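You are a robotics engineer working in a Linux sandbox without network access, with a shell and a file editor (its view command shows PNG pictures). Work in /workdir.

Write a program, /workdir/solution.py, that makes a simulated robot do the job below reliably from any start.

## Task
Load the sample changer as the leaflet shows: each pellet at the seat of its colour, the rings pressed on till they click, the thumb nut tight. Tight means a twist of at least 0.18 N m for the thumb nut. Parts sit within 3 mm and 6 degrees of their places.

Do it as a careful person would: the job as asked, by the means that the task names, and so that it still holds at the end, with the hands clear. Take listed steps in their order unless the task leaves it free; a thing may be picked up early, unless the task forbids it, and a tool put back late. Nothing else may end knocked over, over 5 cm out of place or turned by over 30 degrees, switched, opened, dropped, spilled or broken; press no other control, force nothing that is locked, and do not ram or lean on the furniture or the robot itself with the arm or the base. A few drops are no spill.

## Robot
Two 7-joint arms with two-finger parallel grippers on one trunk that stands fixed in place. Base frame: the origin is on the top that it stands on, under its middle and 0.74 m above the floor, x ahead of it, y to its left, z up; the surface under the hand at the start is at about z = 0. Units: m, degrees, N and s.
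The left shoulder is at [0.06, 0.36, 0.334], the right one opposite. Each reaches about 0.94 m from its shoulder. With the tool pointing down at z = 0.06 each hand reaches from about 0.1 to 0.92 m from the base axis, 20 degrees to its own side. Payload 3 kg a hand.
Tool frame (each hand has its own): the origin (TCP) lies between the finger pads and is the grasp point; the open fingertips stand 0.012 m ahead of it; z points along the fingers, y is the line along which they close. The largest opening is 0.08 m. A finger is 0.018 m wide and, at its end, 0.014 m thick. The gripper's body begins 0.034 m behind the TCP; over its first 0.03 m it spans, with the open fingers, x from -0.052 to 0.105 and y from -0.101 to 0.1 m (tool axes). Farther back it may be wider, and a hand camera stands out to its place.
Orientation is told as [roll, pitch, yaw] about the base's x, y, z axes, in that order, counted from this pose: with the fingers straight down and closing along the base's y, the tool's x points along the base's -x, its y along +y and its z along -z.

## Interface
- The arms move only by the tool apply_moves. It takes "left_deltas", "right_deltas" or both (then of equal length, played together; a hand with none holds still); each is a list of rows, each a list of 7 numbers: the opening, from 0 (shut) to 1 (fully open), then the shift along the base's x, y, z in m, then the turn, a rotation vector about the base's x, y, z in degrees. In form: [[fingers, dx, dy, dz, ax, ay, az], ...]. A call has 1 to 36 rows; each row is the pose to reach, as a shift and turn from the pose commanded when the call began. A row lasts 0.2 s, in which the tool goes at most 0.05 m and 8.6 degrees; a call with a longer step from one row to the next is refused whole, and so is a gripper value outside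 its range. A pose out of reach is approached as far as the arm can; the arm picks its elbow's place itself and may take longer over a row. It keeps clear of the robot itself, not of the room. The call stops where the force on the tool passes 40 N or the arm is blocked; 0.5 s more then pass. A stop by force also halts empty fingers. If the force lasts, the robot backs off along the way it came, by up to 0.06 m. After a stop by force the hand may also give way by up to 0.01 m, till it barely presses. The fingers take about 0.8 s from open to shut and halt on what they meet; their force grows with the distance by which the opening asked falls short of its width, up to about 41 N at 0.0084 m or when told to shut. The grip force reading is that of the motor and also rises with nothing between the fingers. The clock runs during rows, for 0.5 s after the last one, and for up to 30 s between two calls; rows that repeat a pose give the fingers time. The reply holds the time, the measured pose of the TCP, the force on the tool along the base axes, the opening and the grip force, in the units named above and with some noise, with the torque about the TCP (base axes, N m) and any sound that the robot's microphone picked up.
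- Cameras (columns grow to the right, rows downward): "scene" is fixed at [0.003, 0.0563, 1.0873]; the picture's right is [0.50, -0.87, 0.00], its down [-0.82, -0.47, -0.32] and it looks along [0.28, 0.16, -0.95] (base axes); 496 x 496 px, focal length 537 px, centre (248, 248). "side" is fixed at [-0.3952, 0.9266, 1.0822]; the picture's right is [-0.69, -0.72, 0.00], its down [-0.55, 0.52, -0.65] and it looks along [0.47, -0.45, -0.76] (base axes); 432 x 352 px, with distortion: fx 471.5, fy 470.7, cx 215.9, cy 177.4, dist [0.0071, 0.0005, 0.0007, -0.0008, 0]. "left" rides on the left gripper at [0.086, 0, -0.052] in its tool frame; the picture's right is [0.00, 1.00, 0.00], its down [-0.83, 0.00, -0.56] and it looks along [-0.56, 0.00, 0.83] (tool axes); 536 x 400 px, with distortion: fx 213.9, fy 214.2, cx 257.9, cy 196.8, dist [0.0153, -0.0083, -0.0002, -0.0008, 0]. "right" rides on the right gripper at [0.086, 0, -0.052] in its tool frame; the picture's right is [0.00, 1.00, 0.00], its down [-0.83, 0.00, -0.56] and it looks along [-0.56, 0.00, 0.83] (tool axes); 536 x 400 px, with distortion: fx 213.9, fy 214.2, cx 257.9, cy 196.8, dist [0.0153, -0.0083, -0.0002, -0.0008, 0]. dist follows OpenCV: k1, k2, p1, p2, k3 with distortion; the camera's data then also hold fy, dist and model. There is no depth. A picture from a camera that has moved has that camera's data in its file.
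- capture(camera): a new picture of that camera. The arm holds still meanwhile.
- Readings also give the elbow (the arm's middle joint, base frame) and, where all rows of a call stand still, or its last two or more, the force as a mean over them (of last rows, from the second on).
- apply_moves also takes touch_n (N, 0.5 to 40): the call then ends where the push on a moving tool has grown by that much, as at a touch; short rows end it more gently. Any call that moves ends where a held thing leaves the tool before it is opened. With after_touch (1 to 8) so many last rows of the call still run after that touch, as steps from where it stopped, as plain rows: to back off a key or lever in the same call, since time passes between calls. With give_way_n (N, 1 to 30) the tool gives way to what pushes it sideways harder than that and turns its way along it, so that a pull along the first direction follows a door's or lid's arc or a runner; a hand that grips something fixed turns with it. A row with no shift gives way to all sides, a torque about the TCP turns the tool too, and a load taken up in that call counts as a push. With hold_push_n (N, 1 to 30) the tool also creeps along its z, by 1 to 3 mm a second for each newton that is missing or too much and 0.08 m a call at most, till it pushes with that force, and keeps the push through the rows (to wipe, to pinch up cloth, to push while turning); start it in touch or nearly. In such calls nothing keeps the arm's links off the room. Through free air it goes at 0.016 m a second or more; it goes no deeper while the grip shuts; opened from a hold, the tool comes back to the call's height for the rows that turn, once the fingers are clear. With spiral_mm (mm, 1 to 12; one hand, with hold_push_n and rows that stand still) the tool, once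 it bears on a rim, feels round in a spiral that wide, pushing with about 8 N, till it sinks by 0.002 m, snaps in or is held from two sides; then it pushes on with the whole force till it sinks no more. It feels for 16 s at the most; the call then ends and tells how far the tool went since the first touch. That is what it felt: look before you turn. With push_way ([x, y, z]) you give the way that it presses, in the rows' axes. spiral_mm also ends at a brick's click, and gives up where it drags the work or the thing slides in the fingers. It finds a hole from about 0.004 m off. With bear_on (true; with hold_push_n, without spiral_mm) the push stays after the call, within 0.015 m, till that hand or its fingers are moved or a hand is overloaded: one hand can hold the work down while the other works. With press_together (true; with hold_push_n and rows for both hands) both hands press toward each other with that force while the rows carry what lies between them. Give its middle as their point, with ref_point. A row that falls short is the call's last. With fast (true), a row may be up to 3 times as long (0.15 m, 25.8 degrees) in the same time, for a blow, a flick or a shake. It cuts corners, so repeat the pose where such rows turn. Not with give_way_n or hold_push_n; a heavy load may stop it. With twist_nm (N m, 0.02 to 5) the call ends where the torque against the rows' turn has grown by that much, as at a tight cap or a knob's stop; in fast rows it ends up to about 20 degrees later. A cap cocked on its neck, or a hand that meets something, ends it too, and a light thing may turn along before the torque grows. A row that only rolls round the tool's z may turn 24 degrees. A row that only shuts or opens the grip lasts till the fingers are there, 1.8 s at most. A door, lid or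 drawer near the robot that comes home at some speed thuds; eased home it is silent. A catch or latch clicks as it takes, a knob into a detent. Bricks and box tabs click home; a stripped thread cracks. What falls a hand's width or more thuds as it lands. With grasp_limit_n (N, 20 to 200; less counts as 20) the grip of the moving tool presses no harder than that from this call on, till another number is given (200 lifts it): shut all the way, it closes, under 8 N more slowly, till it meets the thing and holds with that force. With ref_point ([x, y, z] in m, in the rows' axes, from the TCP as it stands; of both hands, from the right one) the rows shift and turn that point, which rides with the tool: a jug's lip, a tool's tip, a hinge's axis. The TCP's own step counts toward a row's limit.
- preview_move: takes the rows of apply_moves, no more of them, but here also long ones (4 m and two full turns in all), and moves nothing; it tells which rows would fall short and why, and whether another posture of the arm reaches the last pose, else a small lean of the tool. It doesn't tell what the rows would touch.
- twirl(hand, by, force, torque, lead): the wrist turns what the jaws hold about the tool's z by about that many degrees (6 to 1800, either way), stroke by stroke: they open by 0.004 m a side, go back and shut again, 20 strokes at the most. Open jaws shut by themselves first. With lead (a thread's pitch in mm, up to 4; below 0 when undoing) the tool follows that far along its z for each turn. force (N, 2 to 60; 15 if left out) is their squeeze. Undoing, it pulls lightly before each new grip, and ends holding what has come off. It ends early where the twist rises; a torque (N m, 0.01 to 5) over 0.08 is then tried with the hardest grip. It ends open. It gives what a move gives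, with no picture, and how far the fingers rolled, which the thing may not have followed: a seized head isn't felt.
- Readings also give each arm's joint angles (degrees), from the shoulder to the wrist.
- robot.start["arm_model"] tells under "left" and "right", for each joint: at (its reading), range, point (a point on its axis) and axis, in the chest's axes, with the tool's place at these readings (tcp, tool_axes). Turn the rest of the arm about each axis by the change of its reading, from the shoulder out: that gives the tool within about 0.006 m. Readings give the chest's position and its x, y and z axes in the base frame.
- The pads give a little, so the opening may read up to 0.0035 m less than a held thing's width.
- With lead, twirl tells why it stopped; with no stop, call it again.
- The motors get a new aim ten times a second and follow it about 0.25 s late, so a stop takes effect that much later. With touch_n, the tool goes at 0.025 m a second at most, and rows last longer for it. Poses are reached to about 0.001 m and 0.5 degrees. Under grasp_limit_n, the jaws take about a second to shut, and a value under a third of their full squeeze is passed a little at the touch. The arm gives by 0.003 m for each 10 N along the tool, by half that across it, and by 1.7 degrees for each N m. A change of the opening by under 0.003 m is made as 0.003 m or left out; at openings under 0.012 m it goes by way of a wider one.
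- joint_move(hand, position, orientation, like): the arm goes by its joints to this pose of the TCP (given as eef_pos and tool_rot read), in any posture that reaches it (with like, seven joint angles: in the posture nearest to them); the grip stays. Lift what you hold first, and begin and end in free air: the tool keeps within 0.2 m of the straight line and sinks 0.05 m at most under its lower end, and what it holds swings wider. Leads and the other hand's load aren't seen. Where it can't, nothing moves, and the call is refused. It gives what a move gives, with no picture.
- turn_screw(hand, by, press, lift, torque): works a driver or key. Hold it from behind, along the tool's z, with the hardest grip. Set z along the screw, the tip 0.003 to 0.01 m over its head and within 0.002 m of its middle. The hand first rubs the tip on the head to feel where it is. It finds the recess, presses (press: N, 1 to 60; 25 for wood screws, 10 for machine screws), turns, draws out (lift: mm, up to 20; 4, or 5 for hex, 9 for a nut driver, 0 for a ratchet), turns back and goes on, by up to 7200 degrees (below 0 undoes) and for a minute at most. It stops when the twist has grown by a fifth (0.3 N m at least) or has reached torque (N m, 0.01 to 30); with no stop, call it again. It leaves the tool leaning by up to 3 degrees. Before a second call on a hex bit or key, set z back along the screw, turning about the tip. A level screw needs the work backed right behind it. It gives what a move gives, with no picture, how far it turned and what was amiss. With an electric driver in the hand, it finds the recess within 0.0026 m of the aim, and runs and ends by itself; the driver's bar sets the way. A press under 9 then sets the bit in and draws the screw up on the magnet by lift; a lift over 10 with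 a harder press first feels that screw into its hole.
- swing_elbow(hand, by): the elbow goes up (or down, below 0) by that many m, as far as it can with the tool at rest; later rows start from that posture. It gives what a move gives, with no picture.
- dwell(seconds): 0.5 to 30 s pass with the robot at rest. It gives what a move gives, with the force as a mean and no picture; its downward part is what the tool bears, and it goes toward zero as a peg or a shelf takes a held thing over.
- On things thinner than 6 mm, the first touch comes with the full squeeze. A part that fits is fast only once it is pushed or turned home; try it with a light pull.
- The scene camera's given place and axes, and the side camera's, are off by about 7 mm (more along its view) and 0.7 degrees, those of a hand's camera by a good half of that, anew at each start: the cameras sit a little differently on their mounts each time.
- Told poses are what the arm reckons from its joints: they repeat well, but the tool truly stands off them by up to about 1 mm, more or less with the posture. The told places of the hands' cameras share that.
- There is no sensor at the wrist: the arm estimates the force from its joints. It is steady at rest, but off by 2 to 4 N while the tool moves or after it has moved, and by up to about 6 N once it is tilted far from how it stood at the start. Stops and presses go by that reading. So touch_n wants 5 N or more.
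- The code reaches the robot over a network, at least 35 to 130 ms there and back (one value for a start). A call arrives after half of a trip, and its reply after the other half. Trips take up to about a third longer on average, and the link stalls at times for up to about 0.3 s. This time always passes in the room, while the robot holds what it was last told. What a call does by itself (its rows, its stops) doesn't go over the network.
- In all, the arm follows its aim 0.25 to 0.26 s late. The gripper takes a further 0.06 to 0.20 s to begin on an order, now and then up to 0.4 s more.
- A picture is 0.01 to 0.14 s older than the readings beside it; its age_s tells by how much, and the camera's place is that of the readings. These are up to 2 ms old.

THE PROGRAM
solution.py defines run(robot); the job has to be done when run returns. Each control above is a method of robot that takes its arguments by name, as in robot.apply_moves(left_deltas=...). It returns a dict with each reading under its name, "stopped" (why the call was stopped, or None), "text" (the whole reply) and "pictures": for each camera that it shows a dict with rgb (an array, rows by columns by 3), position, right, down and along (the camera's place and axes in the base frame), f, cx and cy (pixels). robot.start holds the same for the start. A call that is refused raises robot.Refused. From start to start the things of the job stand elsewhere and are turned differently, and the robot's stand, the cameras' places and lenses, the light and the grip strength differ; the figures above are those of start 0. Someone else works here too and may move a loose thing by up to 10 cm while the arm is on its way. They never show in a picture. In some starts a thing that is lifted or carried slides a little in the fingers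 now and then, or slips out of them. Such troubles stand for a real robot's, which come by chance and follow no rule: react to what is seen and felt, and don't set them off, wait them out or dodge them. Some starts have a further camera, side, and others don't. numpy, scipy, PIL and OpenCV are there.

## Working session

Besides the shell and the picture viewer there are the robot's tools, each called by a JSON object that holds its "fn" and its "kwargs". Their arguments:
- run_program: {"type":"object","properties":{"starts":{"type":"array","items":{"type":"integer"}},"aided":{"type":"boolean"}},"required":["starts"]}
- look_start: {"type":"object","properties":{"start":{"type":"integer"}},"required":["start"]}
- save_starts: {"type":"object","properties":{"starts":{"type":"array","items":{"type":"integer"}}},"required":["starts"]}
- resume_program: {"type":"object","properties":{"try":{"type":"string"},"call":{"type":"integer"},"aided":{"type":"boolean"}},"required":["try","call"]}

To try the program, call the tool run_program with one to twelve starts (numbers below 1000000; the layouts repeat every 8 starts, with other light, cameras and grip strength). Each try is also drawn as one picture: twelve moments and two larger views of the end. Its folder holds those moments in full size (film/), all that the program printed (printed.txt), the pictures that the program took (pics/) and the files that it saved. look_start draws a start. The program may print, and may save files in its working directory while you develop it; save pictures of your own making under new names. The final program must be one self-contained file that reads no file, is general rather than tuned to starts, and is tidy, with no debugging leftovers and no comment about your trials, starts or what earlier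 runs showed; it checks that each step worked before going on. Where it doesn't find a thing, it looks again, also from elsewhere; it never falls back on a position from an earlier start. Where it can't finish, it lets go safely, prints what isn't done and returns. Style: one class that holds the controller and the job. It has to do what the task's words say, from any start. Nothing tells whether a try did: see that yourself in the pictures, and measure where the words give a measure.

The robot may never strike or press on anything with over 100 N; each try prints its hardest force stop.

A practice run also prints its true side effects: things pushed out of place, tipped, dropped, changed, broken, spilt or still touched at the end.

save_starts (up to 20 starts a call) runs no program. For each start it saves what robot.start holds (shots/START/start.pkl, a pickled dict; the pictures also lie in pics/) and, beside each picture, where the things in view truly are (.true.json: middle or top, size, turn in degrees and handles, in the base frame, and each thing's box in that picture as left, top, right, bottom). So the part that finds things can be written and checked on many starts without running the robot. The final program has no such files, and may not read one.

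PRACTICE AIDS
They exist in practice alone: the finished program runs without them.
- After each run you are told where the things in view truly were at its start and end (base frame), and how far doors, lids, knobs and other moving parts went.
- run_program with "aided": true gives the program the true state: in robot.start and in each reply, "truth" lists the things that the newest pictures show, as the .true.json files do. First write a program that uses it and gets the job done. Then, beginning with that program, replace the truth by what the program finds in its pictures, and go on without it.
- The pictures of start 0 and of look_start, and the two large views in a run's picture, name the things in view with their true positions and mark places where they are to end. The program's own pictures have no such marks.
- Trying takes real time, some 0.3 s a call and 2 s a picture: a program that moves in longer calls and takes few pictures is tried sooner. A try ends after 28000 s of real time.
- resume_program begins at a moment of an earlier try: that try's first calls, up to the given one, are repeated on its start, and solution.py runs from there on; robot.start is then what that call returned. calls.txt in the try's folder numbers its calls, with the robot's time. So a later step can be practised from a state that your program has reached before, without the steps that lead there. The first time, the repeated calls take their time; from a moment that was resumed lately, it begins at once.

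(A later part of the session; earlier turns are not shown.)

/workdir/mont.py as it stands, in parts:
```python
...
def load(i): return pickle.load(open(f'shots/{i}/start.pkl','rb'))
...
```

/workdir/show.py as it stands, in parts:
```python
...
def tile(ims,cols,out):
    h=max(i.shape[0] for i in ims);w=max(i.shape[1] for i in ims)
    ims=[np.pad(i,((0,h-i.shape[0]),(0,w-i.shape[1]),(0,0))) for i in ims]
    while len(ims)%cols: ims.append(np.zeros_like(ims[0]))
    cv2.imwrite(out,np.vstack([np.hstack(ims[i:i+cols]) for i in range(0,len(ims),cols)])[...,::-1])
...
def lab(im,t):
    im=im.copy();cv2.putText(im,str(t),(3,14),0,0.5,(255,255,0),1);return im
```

```bash
cd /workdir; ls; ls runs; cat src/a_head.py; cat src/b_kin.py
```

```text
__pycache__
ba.py
ba2.py
chk.py
chk2.py
dev0.py
dims.py
geo.py
k0.py
kt.py
kt2.py
mont.py
off.py
pics
pp.py
runs
shots
show.py
solution.py
src
st1.py
start0
tmp
topview.py
truth.py
002_start1
003_start0
004_start2
005_start2
006_start2
009_start1
009_start12
009_start14
009_start15
009_start2
009_start29
009_start3
009_start48
"""Loads the sample changer: cups, pellets, snap rings, spacer, dust cover, thumb nut.

Lengths are in m and angles in radians unless a name or the robot's interface says degrees.
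"""
from types import SimpleNamespace as Bag

import cv2
import numpy as np
from scipy.ndimage import map_coordinates, maximum_filter
from scipy.optimize import least_squares
from scipy.spatial.transform import Rotation

HANDS = ("left", "right")
UP = np.array([0.0, 0.0, 1.0])
TOOL_DOWN = np.diag([-1.0, 1.0, -1.0])

# The right arm stretched straight up, seen from its shoulder; the left arm is its mirror image.
JOINT_AXES = "zyzyzyz"
UPPER_ARM, ELBOW_OFFSET, FOREARM = 0.316, 0.0825, 0.384
JOINT_POINTS = np.array([[0, 0, 0], [0, 0, 0], [0, 0, UPPER_ARM], [ELBOW_OFFSET, 0, UPPER_ARM],
                         [0, 0, 0.7], [0, 0, 0.7], [-0.088, 0, 0.7]])
TOOL_POINT = np.array([-0.088, 0.0, 0.907])
# Balls that enclose the links: link, x, y, z, radius.
ARM_BALLS = np.array([
    [0, 0, 0, -0.16, 0.062], [0, 0, -0.01, -0.105, 0.064], [0, 0, -0.04, -0.05, 0.064],
    [0, 0, -0.025, 0, 0.06], [0, 0, -0.075, 0, 0.06],
    [1, 0, 0.025, 0, 0.06], [1, 0, 0.075, 0, 0.06], [1, 0, 0.04, 0.05, 0.064],
    [1, 0, 0.01, 0.105, 0.064], [1, 0, 0, 0.16, 0.062],
    [2, 0, 0, 0.215, 0.062], [2, 0.025, 0.015, 0.26, 0.063], [2, 0.055, 0.035, 0.29, 0.06],
    [2, 0.0825, 0.06, 0.316, 0.057], [2, 0.0825, 0, 0.316, 0.062],
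    [3, 0.0825, -0.06, 0.316, 0.057], [3, 0.05, -0.035, 0.348, 0.06], [3, 0.015, -0.01, 0.39, 0.063],
    [4, 0, 0, 0.445, 0.062], [4, 0, 0.015, 0.495, 0.06], [4, 0, 0.055, 0.54, 0.047],
    [4, 0, 0.08, 0.59, 0.044], [4, 0, 0.085, 0.64, 0.046], [4, 0, 0.08, 0.7, 0.055],
    [4, 0, 0.035, 0.7, 0.056],
    [5, 0, -0.008, 0.7, 0.056], [5, -0.045, -0.005, 0.695, 0.056], [5, -0.088, 0, 0.655, 0.052],
    [5, -0.088, 0, 0.715, 0.051]])
# Balls that enclose the gripper and its camera, in the tool frame: x, y, z, radius.
HAND_BALLS = np.array(
    [[0, 0, -0.135, 0.05], [0, 0.06, -0.118, 0.038], [0, -0.06, -0.118, 0.038],
     [-0.043, 0, -0.072, 0.02], [-0.043, 0, -0.092, 0.02], [0.055, 0, -0.073, 0.018], [0.09, 0, -0.06, 0.023]]
    + [[0, y, -0.082, 0.036] for y in np.linspace(-0.075, 0.075, 6)]
    + [[0, y, -0.053, 0.022] for y in np.linspace(-0.083, 0.083, 9)])
WRIST_BALL = 23


class SampleChangerJob:
    """Controller and job."""

    # ---------------------------------------------------------------- kinematics

    @staticmethod
    def turn(axis, angle):
        """Rotation matrices about a coordinate axis, for one angle or an array of them."""
        angle = np.asarray(angle, float)
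        k = "xyz".index(axis)
        i, j = (k + 1) % 3, (k + 2) % 3
        rot = np.zeros(angle.shape + (3, 3))
        rot[..., k, k] = 1
        rot[..., i, i] = rot[..., j, j] = np.cos(angle)
        rot[..., j, i] = np.sin(angle)
        rot[..., i, j] = -rot[..., j, i]
        return rot

    def attitude(self, yaw, pitch=0.0):
        """Tool axes with the camera looking toward yaw; a positive pitch leans it to look more steeply."""
        return self.turn("z", yaw) @ self.turn("y", pitch) @ TOOL_DOWN

    def links(self, q):
        """Rotation and shift of each link from the stretched pose, for postures q (n by 7)."""
        rot, shift = np.tile(np.eye(3), (len(q), 1, 1)), np.zeros((len(q), 3))
        rots, shifts = [], []
        for i, axis in enumerate(JOINT_AXES):
            turned = rot @ self.turn(axis, q[:, i])
            shift = shift + (rot - turned) @ JOINT_POINTS[i]
            rot = turned
            rots.append(rot)
            shifts.append(shift)
        return np.stack(rots, 1), np.stack(shifts, 1)

    def tool_pose(self, arm, q):
        rots, shifts = self.links(q)
        pos = (rots[:, 6] @ TOOL_POINT + shifts[:, 6]) * arm.mirror + arm.shoulder
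        return pos, rots[:, 6] * np.outer(arm.mirror, arm.mirror)

    def postures(self, arm, pos, rot, step=6.0):
        """All postures, sampled over the last joint, that give the tool poses; also which pose each gives."""
        pos = np.broadcast_to(pos, (len(rot), 3))
        rolls = np.arange(arm.low[6], arm.high[6], np.radians(step))
        index, q7 = np.repeat(np.arange(len(rot)), len(rolls)), np.tile(rolls, len(rot))
        rot6 = (rot * np.outer(arm.mirror, arm.mirror))[index] @ self.turn("z", -q7)
        wrist = ((pos - arm.shoulder) * arm.mirror)[index] - rot6 @ (TOOL_POINT - JOINT_POINTS[5])
        a, b, c = ELBOW_OFFSET, UPPER_ARM, FOREARM
        bend = ((wrist ** 2).sum(1) - 2 * a * a - b * b - c * c) / (2 * np.hypot(b * c - a * a, a * (b + c)))
        q4 = np.arctan2(a * (b + c), b * c - a * a) + np.arccos(bend.clip(-1, 1))
        u, v = a * np.cos(q4) - b * np.sin(q4) - a, a * np.sin(q4) + b * np.cos(q4) + c
        local = np.einsum("nji,nj->ni", rot6, wrist)
        sine = -local[:, 1] / u
        first = np.arcsin(sine.clip(-1, 1))
        found = []
        for q5 in (first, np.pi - first):
            q6 = np.arctan2(u * np.cos(q5), v) - np.arctan2(local[:, 0], local[:, 2])
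            rot3 = rot6 @ self.turn("y", -q6) @ self.turn("z", -q5) @ self.turn("y", -q4)
            for side in (1, -1):
                found.append(np.c_[np.arctan2(side * rot3[:, 1, 2], side * rot3[:, 0, 2]),
                                   side * np.arccos(rot3[:, 2, 2].clip(-1, 1)),
                                   np.arctan2(side * rot3[:, 2, 1], -side * rot3[:, 2, 0]), q4, q5, q6, q7])
        q = (np.vstack(found) - arm.low) % (2 * np.pi) + arm.low
        good = np.tile((abs(bend) < 1) & (abs(sine) < 1), 4) & (q <= arm.high).all(1)
        return q[good], np.tile(index, 4)[good]

    def jacobian(self, q):
        rots, shifts = self.links(q)
        axes = np.stack([rots[:, i, :, "xyz".index(axis)] for i, axis in enumerate(JOINT_AXES)], 1)
        points = np.einsum("nijk,ik->nij", rots, JOINT_POINTS) + shifts
        tip = rots[:, 6] @ TOOL_POINT + shifts[:, 6]
        return np.concatenate([np.cross(axes, tip[:, None] - points), axes], 2).transpose(0, 2, 1)

    def follow(self, arm, q, shift, steps=4):
        """The postures that the least joint motion leads to while the tool is shifted in a straight line."""
        twist = np.zeros((len(q), 6, 1))
        twist[:, :3, 0] = shift * arm.mirror / steps
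        for _ in range(steps):
            jac = self.jacobian(q)
            gram = jac @ jac.transpose(0, 2, 1) + 1e-5 * np.eye(6)
            q = q + (jac.transpose(0, 2, 1) @ np.linalg.solve(gram, twist))[..., 0]
        return q

    def balls(self, arm, q):
        """Centres and radii of the balls that enclose an arm and its gripper, without the fingers."""
        rots, shifts = self.links(q)
        link = np.r_[ARM_BALLS[:, 0].astype(int), np.full(len(HAND_BALLS), 6)]
        local = np.vstack([ARM_BALLS[:, 1:4], HAND_BALLS[:, :3] + TOOL_POINT])
        centres = np.einsum("nbjk,bk->nbj", rots[:, link], local) + shifts[:, link]
        return centres * arm.mirror + arm.shoulder, np.r_[ARM_BALLS[:, 4], HAND_BALLS[:, 3]]
```

```bash
cd /workdir; for f in dev0.py off.py show.py mont.py truth.py topview.py ba2.py kt.py solution.py; do echo "#### $f"; cat $f; done
```

```text
#### dev0.py
import os, time, pickle
import numpy as np
from scipy.spatial.transform import Rotation as Rot
R0=np.diag([-1.,1.,-1.])
def rmat(rpy): return Rot.from_euler('xyz',rpy,degrees=True).as_matrix()@R0
class C:
    def __init__(s,robot):
        s.r=robot; s.last=robot.start; s.log=[]
        s.p={h:np.array(robot.start[h+'_eef_pos']) for h in('left','right')}
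        s.R={h:rmat(robot.start[h+'_tool_rot']) for h in('left','right')}
        s.g={'left':1.,'right':1.}
    def brief(s,h,o):
        print('  t',o['time'],o[h+'_eef_pos'],o[h+'_tool_rot'],'F',o[h+'_ft_force'],'T',o[h+'_torque'],'w',o[h+'_gripper_width'],o[h+'_grasp_force'],'q',o[h+'_joint angles'],'STOP' if o['stopped'] else '',o['stopped'] or '',
          {k:v for k,v in o.items() if not k.startswith(('left_','right_','chest')) and k not in('text','time','pictures','stopped','truth') and 'allow' not in k})
    def go(s,h,p,rpy,g=None,hold=0,step=0.04,**kw):
        if g is None: g=s.g[h]
        s.g[h]=g
        p=np.array(p,float);R=rmat(rpy)
        d=p-s.p[h]; w=Rot.from_matrix(R@s.R[h].T).as_rotvec(degrees=True)
        n=int(max(1,np.ceil(np.linalg.norm(d)/step),np.ceil(np.linalg.norm(w)/8)))
        rows=[[g,*(d*k/n),*(w*k/n)] for k in range(1,n+1)]
        rows+= [rows[-1]]*hold
        t=time.time()
        o=s.r.apply_moves(**{h+'_deltas':rows},**kw)
        s.p[h]=p;s.R[h]=R;s.last=o
        if o['stopped'] or np.linalg.norm(o[h+'_eef_pos']-p)>0.004:
            s.p[h]=np.array(o[h+'_eef_pos']); s.R[h]=rmat(o[h+'_tool_rot'])
        print('GO',h,p.round(4),rpy,'real',round(time.time()-t,2)); s.brief(h,o)
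        return o
    def jm(s,h,p,rpy,**kw):
        t=time.time()
        try:
            o=s.r.joint_move(hand=h,position=list(p),orientation=list(rpy),**kw)
        except s.r.Refused as e:
            print('JM refused',p,rpy,e); return None
        s.p[h]=np.array(p,float);s.R[h]=rmat(rpy);s.last=o
        print('JM',h,p,rpy,'real',round(time.time()-t,2)); s.brief(h,o)
        return o
    def cap(s,h,tag=''):
        o=s.r.capture(camera=h)
        pic=o['pictures'][h]
        s.log.append(dict(tag=tag,cam=h,pic=pic,state={k:v for k,v in s.last.items() if k not in('pictures','text')}))
        return pic
    def save(s):
        pickle.dump(s.log,open('log.pkl','wb'))
    def look(s,h,t,yaw,pitch,dist,tag='',g=None,back=0.0):
        R=rmat([0,pitch,yaw])
        along=R@np.array([-0.56,0,0.83]); 
        cam=np.array(t)-along*dist+R@np.array([-0.83,0,-0.56])*back
        s.go(h,cam-R@np.array([0.086,0,-0.052]),[0,pitch,yaw],g=g,hold=2)
        return s.cap(h,tag)
#### off.py
import numpy as np,cv2,pickle
from scipy.spatial.transform import Rotation as Rot
from scipy.optimize import least_squares
from scipy.ndimage import map_coordinates
from show import *
def cam(pic,cal=np.zeros(6)):
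    R=np.array([pic['right'],pic['down'],pic['along']]).T
    u,_,vt=np.linalg.svd(R);R=u@vt
    return R@Rot.from_rotvec(cal[3:6]).as_matrix(), pic['position']+R@cal[:3]
def proj(pic,P,cal=np.zeros(6)):
    R,t=cam(pic,cal)
    X=(P-t)@R; x=X[...,0]/X[...,2];y=X[...,1]/X[...,2]
    k1,k2,p1,p2,k3=pic.get('dist',np.zeros(5));r2=x*x+y*y;g=1+k1*r2+k2*r2*r2+k3*r2**3
    xd=x*g+2*p1*x*y+p2*(r2+2*x*x);yd=y*g+p1*(r2+2*y*y)+2*p2*x*y
    s=1+(cal[6] if len(cal)>6 else 0)
    return np.stack([xd*pic['f']*s+pic['cx']-.5,yd*pic.get('fy',pic['f'])*s+pic['cy']-.5],-1)
def back(pic,uv,z,cal=np.zeros(6)):
    R,t=cam(pic,cal)
    K=np.array([[pic['f'],0,pic['cx']-.5],[0,pic.get('fy',pic['f']),pic['cy']-.5],[0,0,1]])
    n=cv2.undistortPoints(np.array(uv,float).reshape(-1,1,2),K,pic.get('dist',np.zeros(5))).reshape(-1,2)
    d=np.c_[n,np.ones(len(n))]@R.T
    return t+d*((z-t[2])/d[:,2])[:,None]
def circ(c,r,z,a): return np.stack([c[0]+r*np.cos(a),c[1]+r*np.sin(a),z+0*a],-1)
def edge(img,uv,n,w,sign=0):
    s=np.arange(-w-1,w+1.01,.25)
    Q=uv[:,None]+n[:,None]*s[None,:,None]
    if img.ndim==2: img=img[...,None]
    pr=np.stack([map_coordinates(img[...,k],[Q[...,1],Q[...,0]],order=1,mode='nearest') for k in range(img.shape[2])],-1)
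    d=pr[:,8:]-pr[:,:-8]
    g=np.linalg.norm(d,axis=-1) if sign==0 else d[...,0]*sign
    s=s[4:-4];i=np.clip(g.argmax(1),2,len(s)-3);k=np.arange(len(i))
    a,b,c=g[k,i-2],g[k,i],g[k,i+2]
    o=np.clip(.5*(a-c)/np.minimum(a-2*b+c,-1e-6),-1,1)*.5
    return uv+n*(s[i]+o)[:,None],b
#### show.py
import pickle,sys,cv2,numpy as np
def tile(ims,cols,out):
    h=max(i.shape[0] for i in ims);w=max(i.shape[1] for i in ims)
    ims=[np.pad(i,((0,h-i.shape[0]),(0,w-i.shape[1]),(0,0))) for i in ims]
    while len(ims)%cols: ims.append(np.zeros_like(ims[0]))
    cv2.imwrite(out,np.vstack([np.hstack(ims[i:i+cols]) for i in range(0,len(ims),cols)])[...,::-1])
def up(im,s): return cv2.resize(np.ascontiguousarray(im),None,fx=s,fy=s,interpolation=cv2.INTER_CUBIC)
def lab(im,t):
    im=im.copy();cv2.putText(im,str(t),(3,14),0,0.5,(255,255,0),1);return im
#### mont.py
import pickle,sys,numpy as np,cv2
def load(i): return pickle.load(open(f'shots/{i}/start.pkl','rb'))
if __name__=='__main__':
    for name,rng in (('a',range(0,4)),('b',range(4,8))):
        ims=[cv2.resize(load(i)['pictures']['scene']['rgb'],(744,744),interpolation=cv2.INTER_CUBIC) for i in rng]
        m=np.vstack([np.hstack(ims[:2]),np.hstack(ims[2:])])
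        cv2.imwrite(f'tmp/m_{name}.png',m[...,::-1])
    for i in range(16):
        s=load(i); print(i,list(s['pictures']),s['left_eef_pos'],s['left_tool_rot'],s['right_eef_pos'],s['right_tool_rot'],s['pictures']['scene']['position'],s['pictures']['scene']['rgb'].shape,s['pictures']['scene']['f'],s['pictures']['left']['rgb'].shape,s['pictures']['left']['f'], s['chest position'])
#### truth.py
import json,glob
def truth(i):
    out={}
    for f in glob.glob(f'shots/{i}/pics/*.true.json'):
        for t in json.load(open(f))['things']:
            out[(t['name'],tuple(t['centre']))]=t
    return sorted(out.values(),key=lambda t:t['name'])
if __name__=='__main__':
    for i in list(range(10)):
        print('---',i)
        d={}
        for t in truth(i): d.setdefault(t['name'],[]).append(t)
        for n,l in d.items():
            print(' ',n,[(t['centre'][0],t['centre'][1],int(t['yaw'])) for t in l], (l[0]['size'],l[0]['foot_top_z']) if i<2 else '', [k for k in l[0] if k not in('name','centre','size','yaw','tilt','foot_top_z','box')] or '')
#### topview.py
from off import *
from mont import load
def top(pic,x0=-0.5,x1=1.2,y0=-1.0,y1=1.1,res=0.005,z=0):
    X,Y=np.meshgrid(np.arange(x1,x0,-res),np.arange(y1,y0,-res),indexing='ij')
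    P=np.stack([X,Y,0*X+z],-1);uv=proj(pic,P).astype(np.float32)
    d=(P-pic['position'])@pic['along']; uv[d<0.45*np.linalg.norm(P-pic['position'],axis=-1)]=-10
    return cv2.remap(pic['rgb'],uv[...,0],uv[...,1],cv2.INTER_LINEAR)
if __name__=='__main__':
    ims=[]
    for i in range(8):
        out=None
        for j,c in ((i,'scene'),(i+8,'scene'),(i,'left'),(i,'right'),(i,'side'),(i+8,'side')):
            t=top(load(j)['pictures'][c]);f=t.astype(int);blue=(f[...,2]-f[...,0])>22
            if out is None: out=t;ob=blue
            else:
                m=(blue&~ob)|(out.sum(2)==0);out[m]=t[m];ob|=blue
        for x,y in((0,0),(0.06,0.36),(0.06,-0.36)): cv2.circle(out,(int((1.1-y)/.005),int((1.2-x)/.005)),5,(255,0,0),-1)
        if i==2: cv2.circle(out,(int((1.1+.45)/.005),int((1.2-.41)/.005)),4,(255,255,0),-1)
        ims.append(lab(out,i))
    tile(ims,4,'tmp/a.png')
#### ba2.py
from off import *
np.set_printoptions(suppress=True,linewidth=200)
L=pickle.load(open('runs/004_start2/log.pkl','rb'))

import sys
CAM=np.array([[0,1,0],[-0.8271,0,-0.5620],[-0.5620,0,0.8271]]).T
for l in L:
    if l['cam']=='scene': continue
    p=l['pic'];R=np.array([p['right'],p['down'],p['along']]).T@CAM.T
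    if sys.argv[1]=='1': p['position']=l['state'][l['cam']+'_eef_pos']+R@[0.0865,0,-0.052]
V=[l['pic'] for l in L[:11]]+[L[14]['pic'],L[35]['pic']]
p=V[9]
px=np.array([[296,141],[342,198],[300,261],[228,238],[227,164]]);px=np.array([535,399])-px
S=back(p,px,0.033);print(S, S.mean(0), np.linalg.norm(S-S.mean(0),axis=1), np.degrees(np.arctan2(*(S-S.mean(0))[:,1::-1].T)))
c=S.mean(0);a0=np.arctan2(*(S[0]-c)[1::-1])
# cal6 f, cx,cy,yaw,Rs,ri,ro,zs,zp,Rp
x=np.array([0,0,0,0,0,0,0,c[0],c[1],a0,0.061,0.0203,0.0255,0.035,0.0305,0.09])
A=np.linspace(0,2*np.pi,48,endpoint=False)
def model(x,pic):
    c=x[7:9];out=[];t=pic['position']
    for k in range(5):
        s=c+x[10]*np.array([np.cos(x[9]-k*2*np.pi/5),np.sin(x[9]-k*2*np.pi/5)])
        for r,inner in((x[11],1),(x[12],0)):
            out.append((s,r,inner))
    P=[];Pn=[];sg=[]
    for s,r,inner in out:
        Q=circ(s,r,0,A);facing=((t[:2]-Q[:,:2])*np.c_[np.cos(A),np.sin(A)]).sum(1)>0
        z=np.where(facing==bool(inner),x[13],x[14])
        P.append(circ(s,r,z,A));Pn.append(circ(s,r,z,A+.01));sg.append(np.full(len(A),-1 if inner else 1))
    return np.vstack(P),np.vstack(Pn),np.concatenate(sg)
for it,w in enumerate((4,3,2,1.5)):
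    obs=[]
    for pic in V:
        im=pic['rgb'].astype(np.float32)
        m=im.min(2)
        P,Pn,sg=model(x,pic);uv=proj(pic,P,x[:7]);tn=proj(pic,Pn,x[:7])-uv;tn/=np.linalg.norm(tn,axis=1)[:,None]
        n=np.c_[-tn[:,1],tn[:,0]]*sg[:,None]
        e,g=edge(m,uv,n,w,1)
        ok=(g>15)&(uv[:,0]>5)&(uv[:,0]<530)&(uv[:,1]>5)&(uv[:,1]<(265 if pic is not V[7] else 265))
        obs.append((pic,e,n,ok))
    def res(x):
        return np.concatenate([((proj(pic,model(x,pic)[0],x[:7])-e)*n).sum(1)[ok] for pic,e,n,ok in obs]+[[x[6]*1e5]])
    r=least_squares(res,x,loss='soft_l1',f_scale=.3,x_scale=1e-3);x=r.x
    print(w,len(r.fun),np.median(abs(r.fun)).round(3),(x*1000).round(2))

ims=[]
for pic,e,n,ok in obs:
    rr=((proj(pic,model(x,pic)[0],x[:7])-e)*n).sum(1)[ok];print(ok.sum(),np.median(abs(rr)).round(2),end='; ')
#### kt.py
exec(open('src/a_head.py').read()+open('src/b_kin.py').read())
from off import *
from mont import load
np.set_printoptions(suppress=True,linewidth=200,precision=4)
J=SampleChangerJob();s=load(2)
def mk(h):
    m=s['arm_model'][h];r=np.radians(m['range']);sg=-1 if h=='left' else 1
    return Bag(name=h,mirror=np.array([1,sg,1.]),shoulder=np.array(m['point'][0])+s['chest position'],low=r[:,0],high=r[:,1])
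A={h:mk(h) for h in HANDS}
def draw(pic,state,hands=HANDS,sc=1.5):
    im=up(pic['rgb'],sc)
    def ball(c,r,col):
        d=(c-pic['position'])@pic['along']
        if d<0.1: return
        v=c-pic['position'];v/=np.linalg.norm(v);e1=np.cross(v,[0.3,0.2,1]);e1/=np.linalg.norm(e1);e2=np.cross(v,e1);a=np.linspace(0,6.28,30)
        P=c+r*(np.outer(np.cos(a),e1)+np.outer(np.sin(a),e2))
        if (((P-pic['position'])@pic['along'])/np.linalg.norm(P-pic['position'],axis=1)).min()<0.5: return
        cv2.polylines(im,[((proj(pic,P)+.5)*sc).astype(np.int32)],True,col,1)
    for h in hands:
        C,R=J.balls(A[h],np.radians([state[h+'_joint angles']]))
        for c,r in zip(C[0],R): ball(c,r,(255,0,0))
    def cyl(x,y,r,z0,z1):
        for z in np.linspace(z0,z1,2 if z1-z0<0.3 else 12):
            P=circ((x,y),r,z,np.linspace(0,6.28,30))
            if (((P-pic['position'])@pic['along'])/np.linalg.norm(P-pic['position'],axis=1)).min()>0.5: cv2.polylines(im,[((proj(pic,P)+.5)*sc).astype(np.int32)],True,(0,255,0),1)
    cyl(0,0,0.05,0,0.09);cyl(0,0,0.022,0.1,1.0);cyl(-0.07,0,0.036,0.085,0.115);cyl(0.055,0,0.033,0.085,0.108)
    for y in(.36,-.36): cyl(0.06,y,0.075,0,0.14);cyl(-0.01,y,0.1,0,0.1)
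    return im
if __name__=='__main__':
    for h in HANDS:
        q=np.radians([s[h+'_joint angles']]);p,R=J.tool_pose(A[h],q);print(p,s[h+'_eef_pos'],R.ravel())
        Q,i=J.postures(A[h],p,R);p2,R2=J.tool_pose(A[h],Q);print(len(Q),abs(p2-p).max(),abs(R2-R).max(),np.degrees(Q[abs(Q-q).max(1).argmin()]),np.degrees(q))
    L=pickle.load(open('runs/006_start2/log.pkl','rb'));L4=pickle.load(open('runs/004_start2/log.pkl','rb'))
    ims=[draw(L[8]['pic'],L[8]['state'],sc=1.8),draw(L[7]['pic'],L[7]['state'],sc=1.3),draw(L[3]['pic'],L[3]['state'],['left'])[::-1,::-1],draw(L[4]['pic'],L[4]['state'],['left'])[::-1,::-1],
      draw(L4[35]['pic'],L4[35]['state'],['left'],3)[::-1,::-1][:600,400:1200],draw(L4[36]['pic'],L4[36]['state'],['left'],3)[::-1,::-1][:600,400:1200]]
    tile(ims,2,'tmp/a.png')
    q=np.radians([[110.1,-37.8,-58.5,173.9,-52.8,41.6,-54.5],[113.0,-36.1,-58.5,173.2,-51.9,40.6,-52.5],[118.2,-34.1,-63.7,173.7,-56.5,37.9,-50.3],[111.5,-34.9,-61.1,172.9,-53.6,38.9,-53.0],[86.3,-25.5,-33.0,173.6,-26.9,31.3,-70.9]])
    C,R=J.balls(A['right'],q);d=np.hypot(C[...,0],C[...,1])-R;print('pole',d.min(1),d.argmin(1),C[np.arange(5),d.argmin(1)])
    D=np.linalg.norm(C[:,WRIST_BALL:,None]-C[:,None,:10],axis=-1)-R[WRIST_BALL:,None]-R[:10];print('self',D.min((1,2)),[np.unravel_index(x.argmin(),x.shape) for x in D])
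#### solution.py
import sys; sys.path.insert(0,'/workdir')
from dev0 import *
exec(open('/workdir/src/a_head.py').read()+open('/workdir/src/b_kin.py').read())
def run(robot):
    c=C(robot);J=SampleChangerJob();s=robot.start
    def mk(h):
        m=s['arm_model'][h];r=np.radians(m['range']);sg=-1 if h=='left' else 1
        return Bag(name=h,mirror=np.array([1,sg,1.]),shoulder=np.array(m['point'][0])+s['chest position'],low=r[:,0],high=r[:,1])
    A={h:mk(h) for h in HANDS}
    def jq(h,q):
        p,R=J.tool_pose(A[h],np.radians([q]))
        rpy=Rotation.from_matrix(R[0]@TOOL_DOWN).as_euler('xyz',degrees=True)
        t0=c.last['time'];d=abs(np.array(c.last[h+'_joint angles'])-q).max()
        o=c.jm(h,p[0].tolist(),rpy.tolist(),like=[float(x) for x in q])
        if o: print('DT',round(o['time']-t0,1),'dq',round(d),'err',(np.array(o[h+'_joint angles'])-q).round(1),((o[h+'_eef_pos']-p[0])*1000).round(1))
    for h in HANDS:
        c.go(h,[*c.p[h][:2],0.38],[0,0,0])
    for h in HANDS:
        q=np.array(c.last[h+'_joint angles'])
        for a in (100,10,-80,-170):
            q[6]=a;jq(h,q);c.cap(h,'spin')
    c.cap('scene');c.cap('side')
    c.save()
```

```bash
cd /workdir; cat > v1.py <<'E'
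from off import *
import sys
for name in sys.argv[1:]:
    L=pickle.load(open(f'runs/{name}/log.pkl','rb'))
    ims=[l['pic']['rgb'][::-1,::-1] if l['cam'] in('left','right') else l['pic']['rgb'][:400] if 0 else cv2.resize(l['pic']['rgb'],None,fx=400/l['pic']['rgb'].shape[0],fy=400/l['pic']['rgb'].shape[0]) for l in L]
    tile([lab(np.ascontiguousarray(i),k) for k,i in enumerate(ims)],4,'tmp/a.png')
E
python v1.py 009_start2; python truth.py | sed -n 1,30p | cut -c1-250
```

```text
--- 0
  blue pellet [(0.404, 0.387, -91)] ([0.026, 0.026, 0.012], [0.006, 0.018]) 
  dust cover [(0.425, -0.055, -74)] ([0.176, 0.176, 0.018], [0.0, 0.018]) 
  green pellet [(0.395, 0.33, -91)] ([0.026, 0.026, 0.012], [0.006, 0.018]) 
  purple pellet [(0.396, 0.444, -91)] ([0.026, 0.026, 0.012], [0.006, 0.018]) 
  red pellet [(0.397, 0.558, -91)] ([0.026, 0.026, 0.012], [0.006, 0.018]) 
  sample changer [(0.237, 0.25, -103)] ([0.18, 0.18, 0.091], [0.0, 0.091]) 
  sample cup [(0.214, 0.411, -94), (0.136, 0.476, -80), (0.295, 0.576, -92), (0.336, 0.642, -117), (0.243, 0.707, -108)] ([0.04, 0.04, 0.02], [0.0, 0.02]) 
  snap ring [(0.088, 0.202, 167), (0.26, -0.012, -179), (0.085, 0.046, 169)] ([0.042, 0.042, 0.017], [0.0, 0.017]) 
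  white spacer [(0.416, 0.149, -103)] ([0.022, 0.021, 0.034], [0.0, 0.034]) 
  yellow pellet [(0.405, 0.501, -91)] ([0.026, 0.026, 0.012], [0.006, 0.018]) 
--- 1
  blue pellet [(0.262, 0.008, -43)] ([0.026, 0.026, 0.012], [0.006, 0.018]) 
  dust cover [(0.601, -0.368, -36)] ([0.176, 0.176, 0.018], [0.0, 0.018]) 
  green pellet [(0.298, -0.037, -43)] ([0.026, 0.026, 0.012], [0.006, 0.018]) 
  purple pellet [(0.214, 0.04, -43)] ([0.026, 0.026, 0.012], [0.006, 0.018]) 
  red pellet [(0.131, 0.118, -43)] ([0.026, 0.026, 0.012], [0.006, 0.018]) 
  sample changer [(0.3, -0.263, -59)] ([0.18, 0.18, 0.091], [0.0, 0.091]) 
  sample cup [(0.135, -0.211, -50), (0.136, -0.039, -31), (0.076, -0.122, -68), (0.024, -0.193, -48), (-0.055, -0.071, -56)] ([0.04, 0.04, 0.02], [0.0, 0.02]) 
  snap ring [(0.332, -0.446, -132), (0.433, -0.453, -155), (0.467, -0.554, -157)] ([0.042, 0.042, 0.017], [0.0, 0.017]) 
  white spacer [(0.457, -0.324, -50)] ([0.022, 0.021, 0.034], [0.0, 0.034]) 
  yellow pellet [(0.178, 0.085, -43)] ([0.026, 0.026, 0.012], [0.006, 0.018]) 
--- 2
  blue pellet [(0.555, 0.409, -142)]  
  dust cover [(0.176, -0.028, -135)]  
  green pellet [(0.505, 0.38, -142)]  
  purple pellet [(0.595, 0.45, -142)]  
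  red pellet [(0.685, 0.52, -142)]  
  sample changer [(0.345, 0.223, -144)]  
  sample cup [(0.279, 0.385, -133), (0.351, 0.442, -100), (0.458, 0.541, -124), (0.469, 0.46, -114), (0.548, 0.665, -141)]  
```

View /workdir/tmp/a.png

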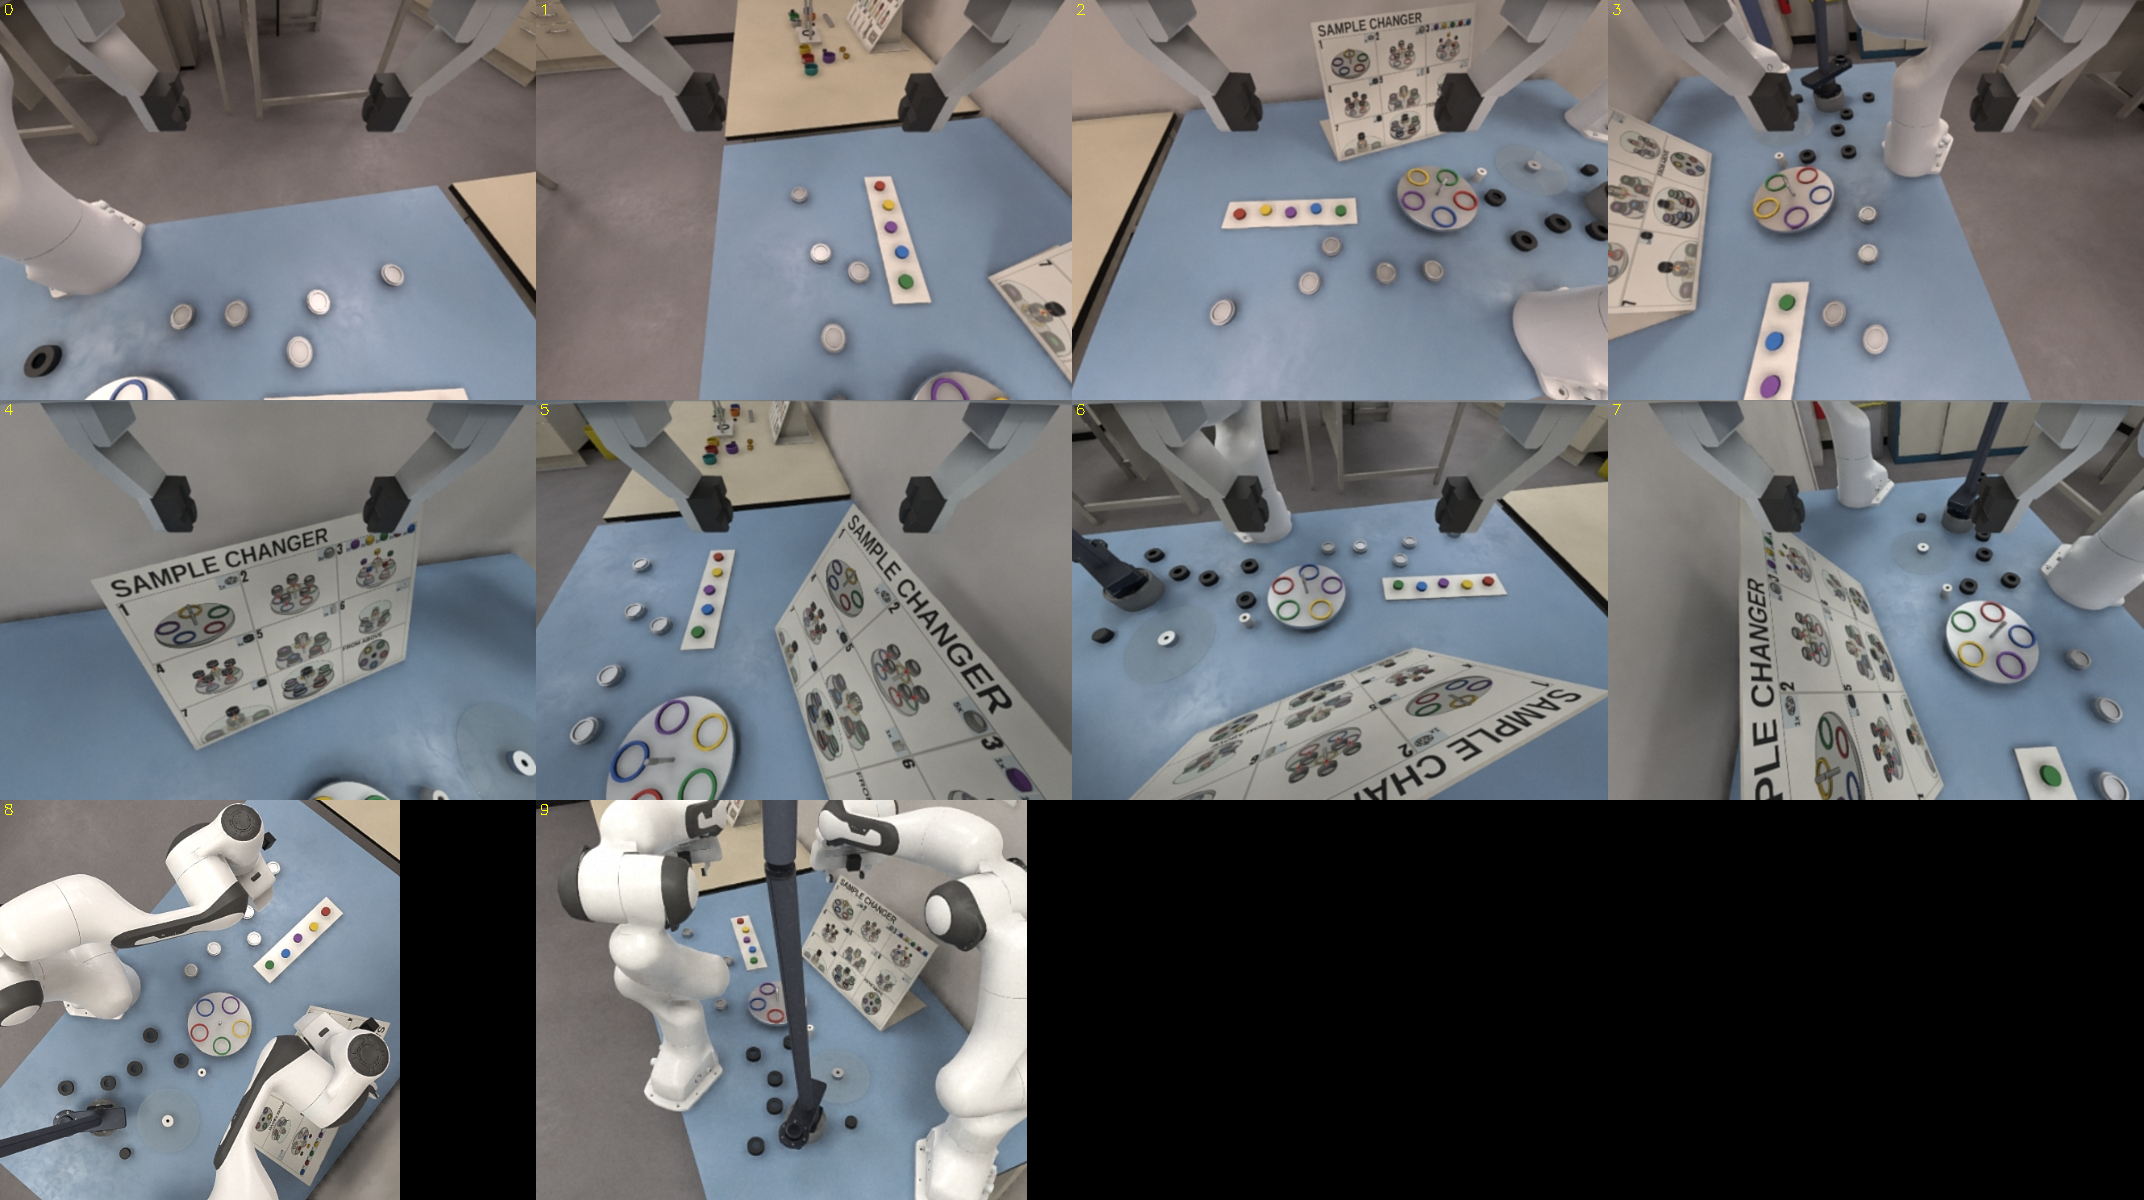

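```bash
cd /workdir; python v1.py 009_start48; cp tmp/a.png tmp/b.png; python v1.py 009_start29
```

```text
(no output)
```

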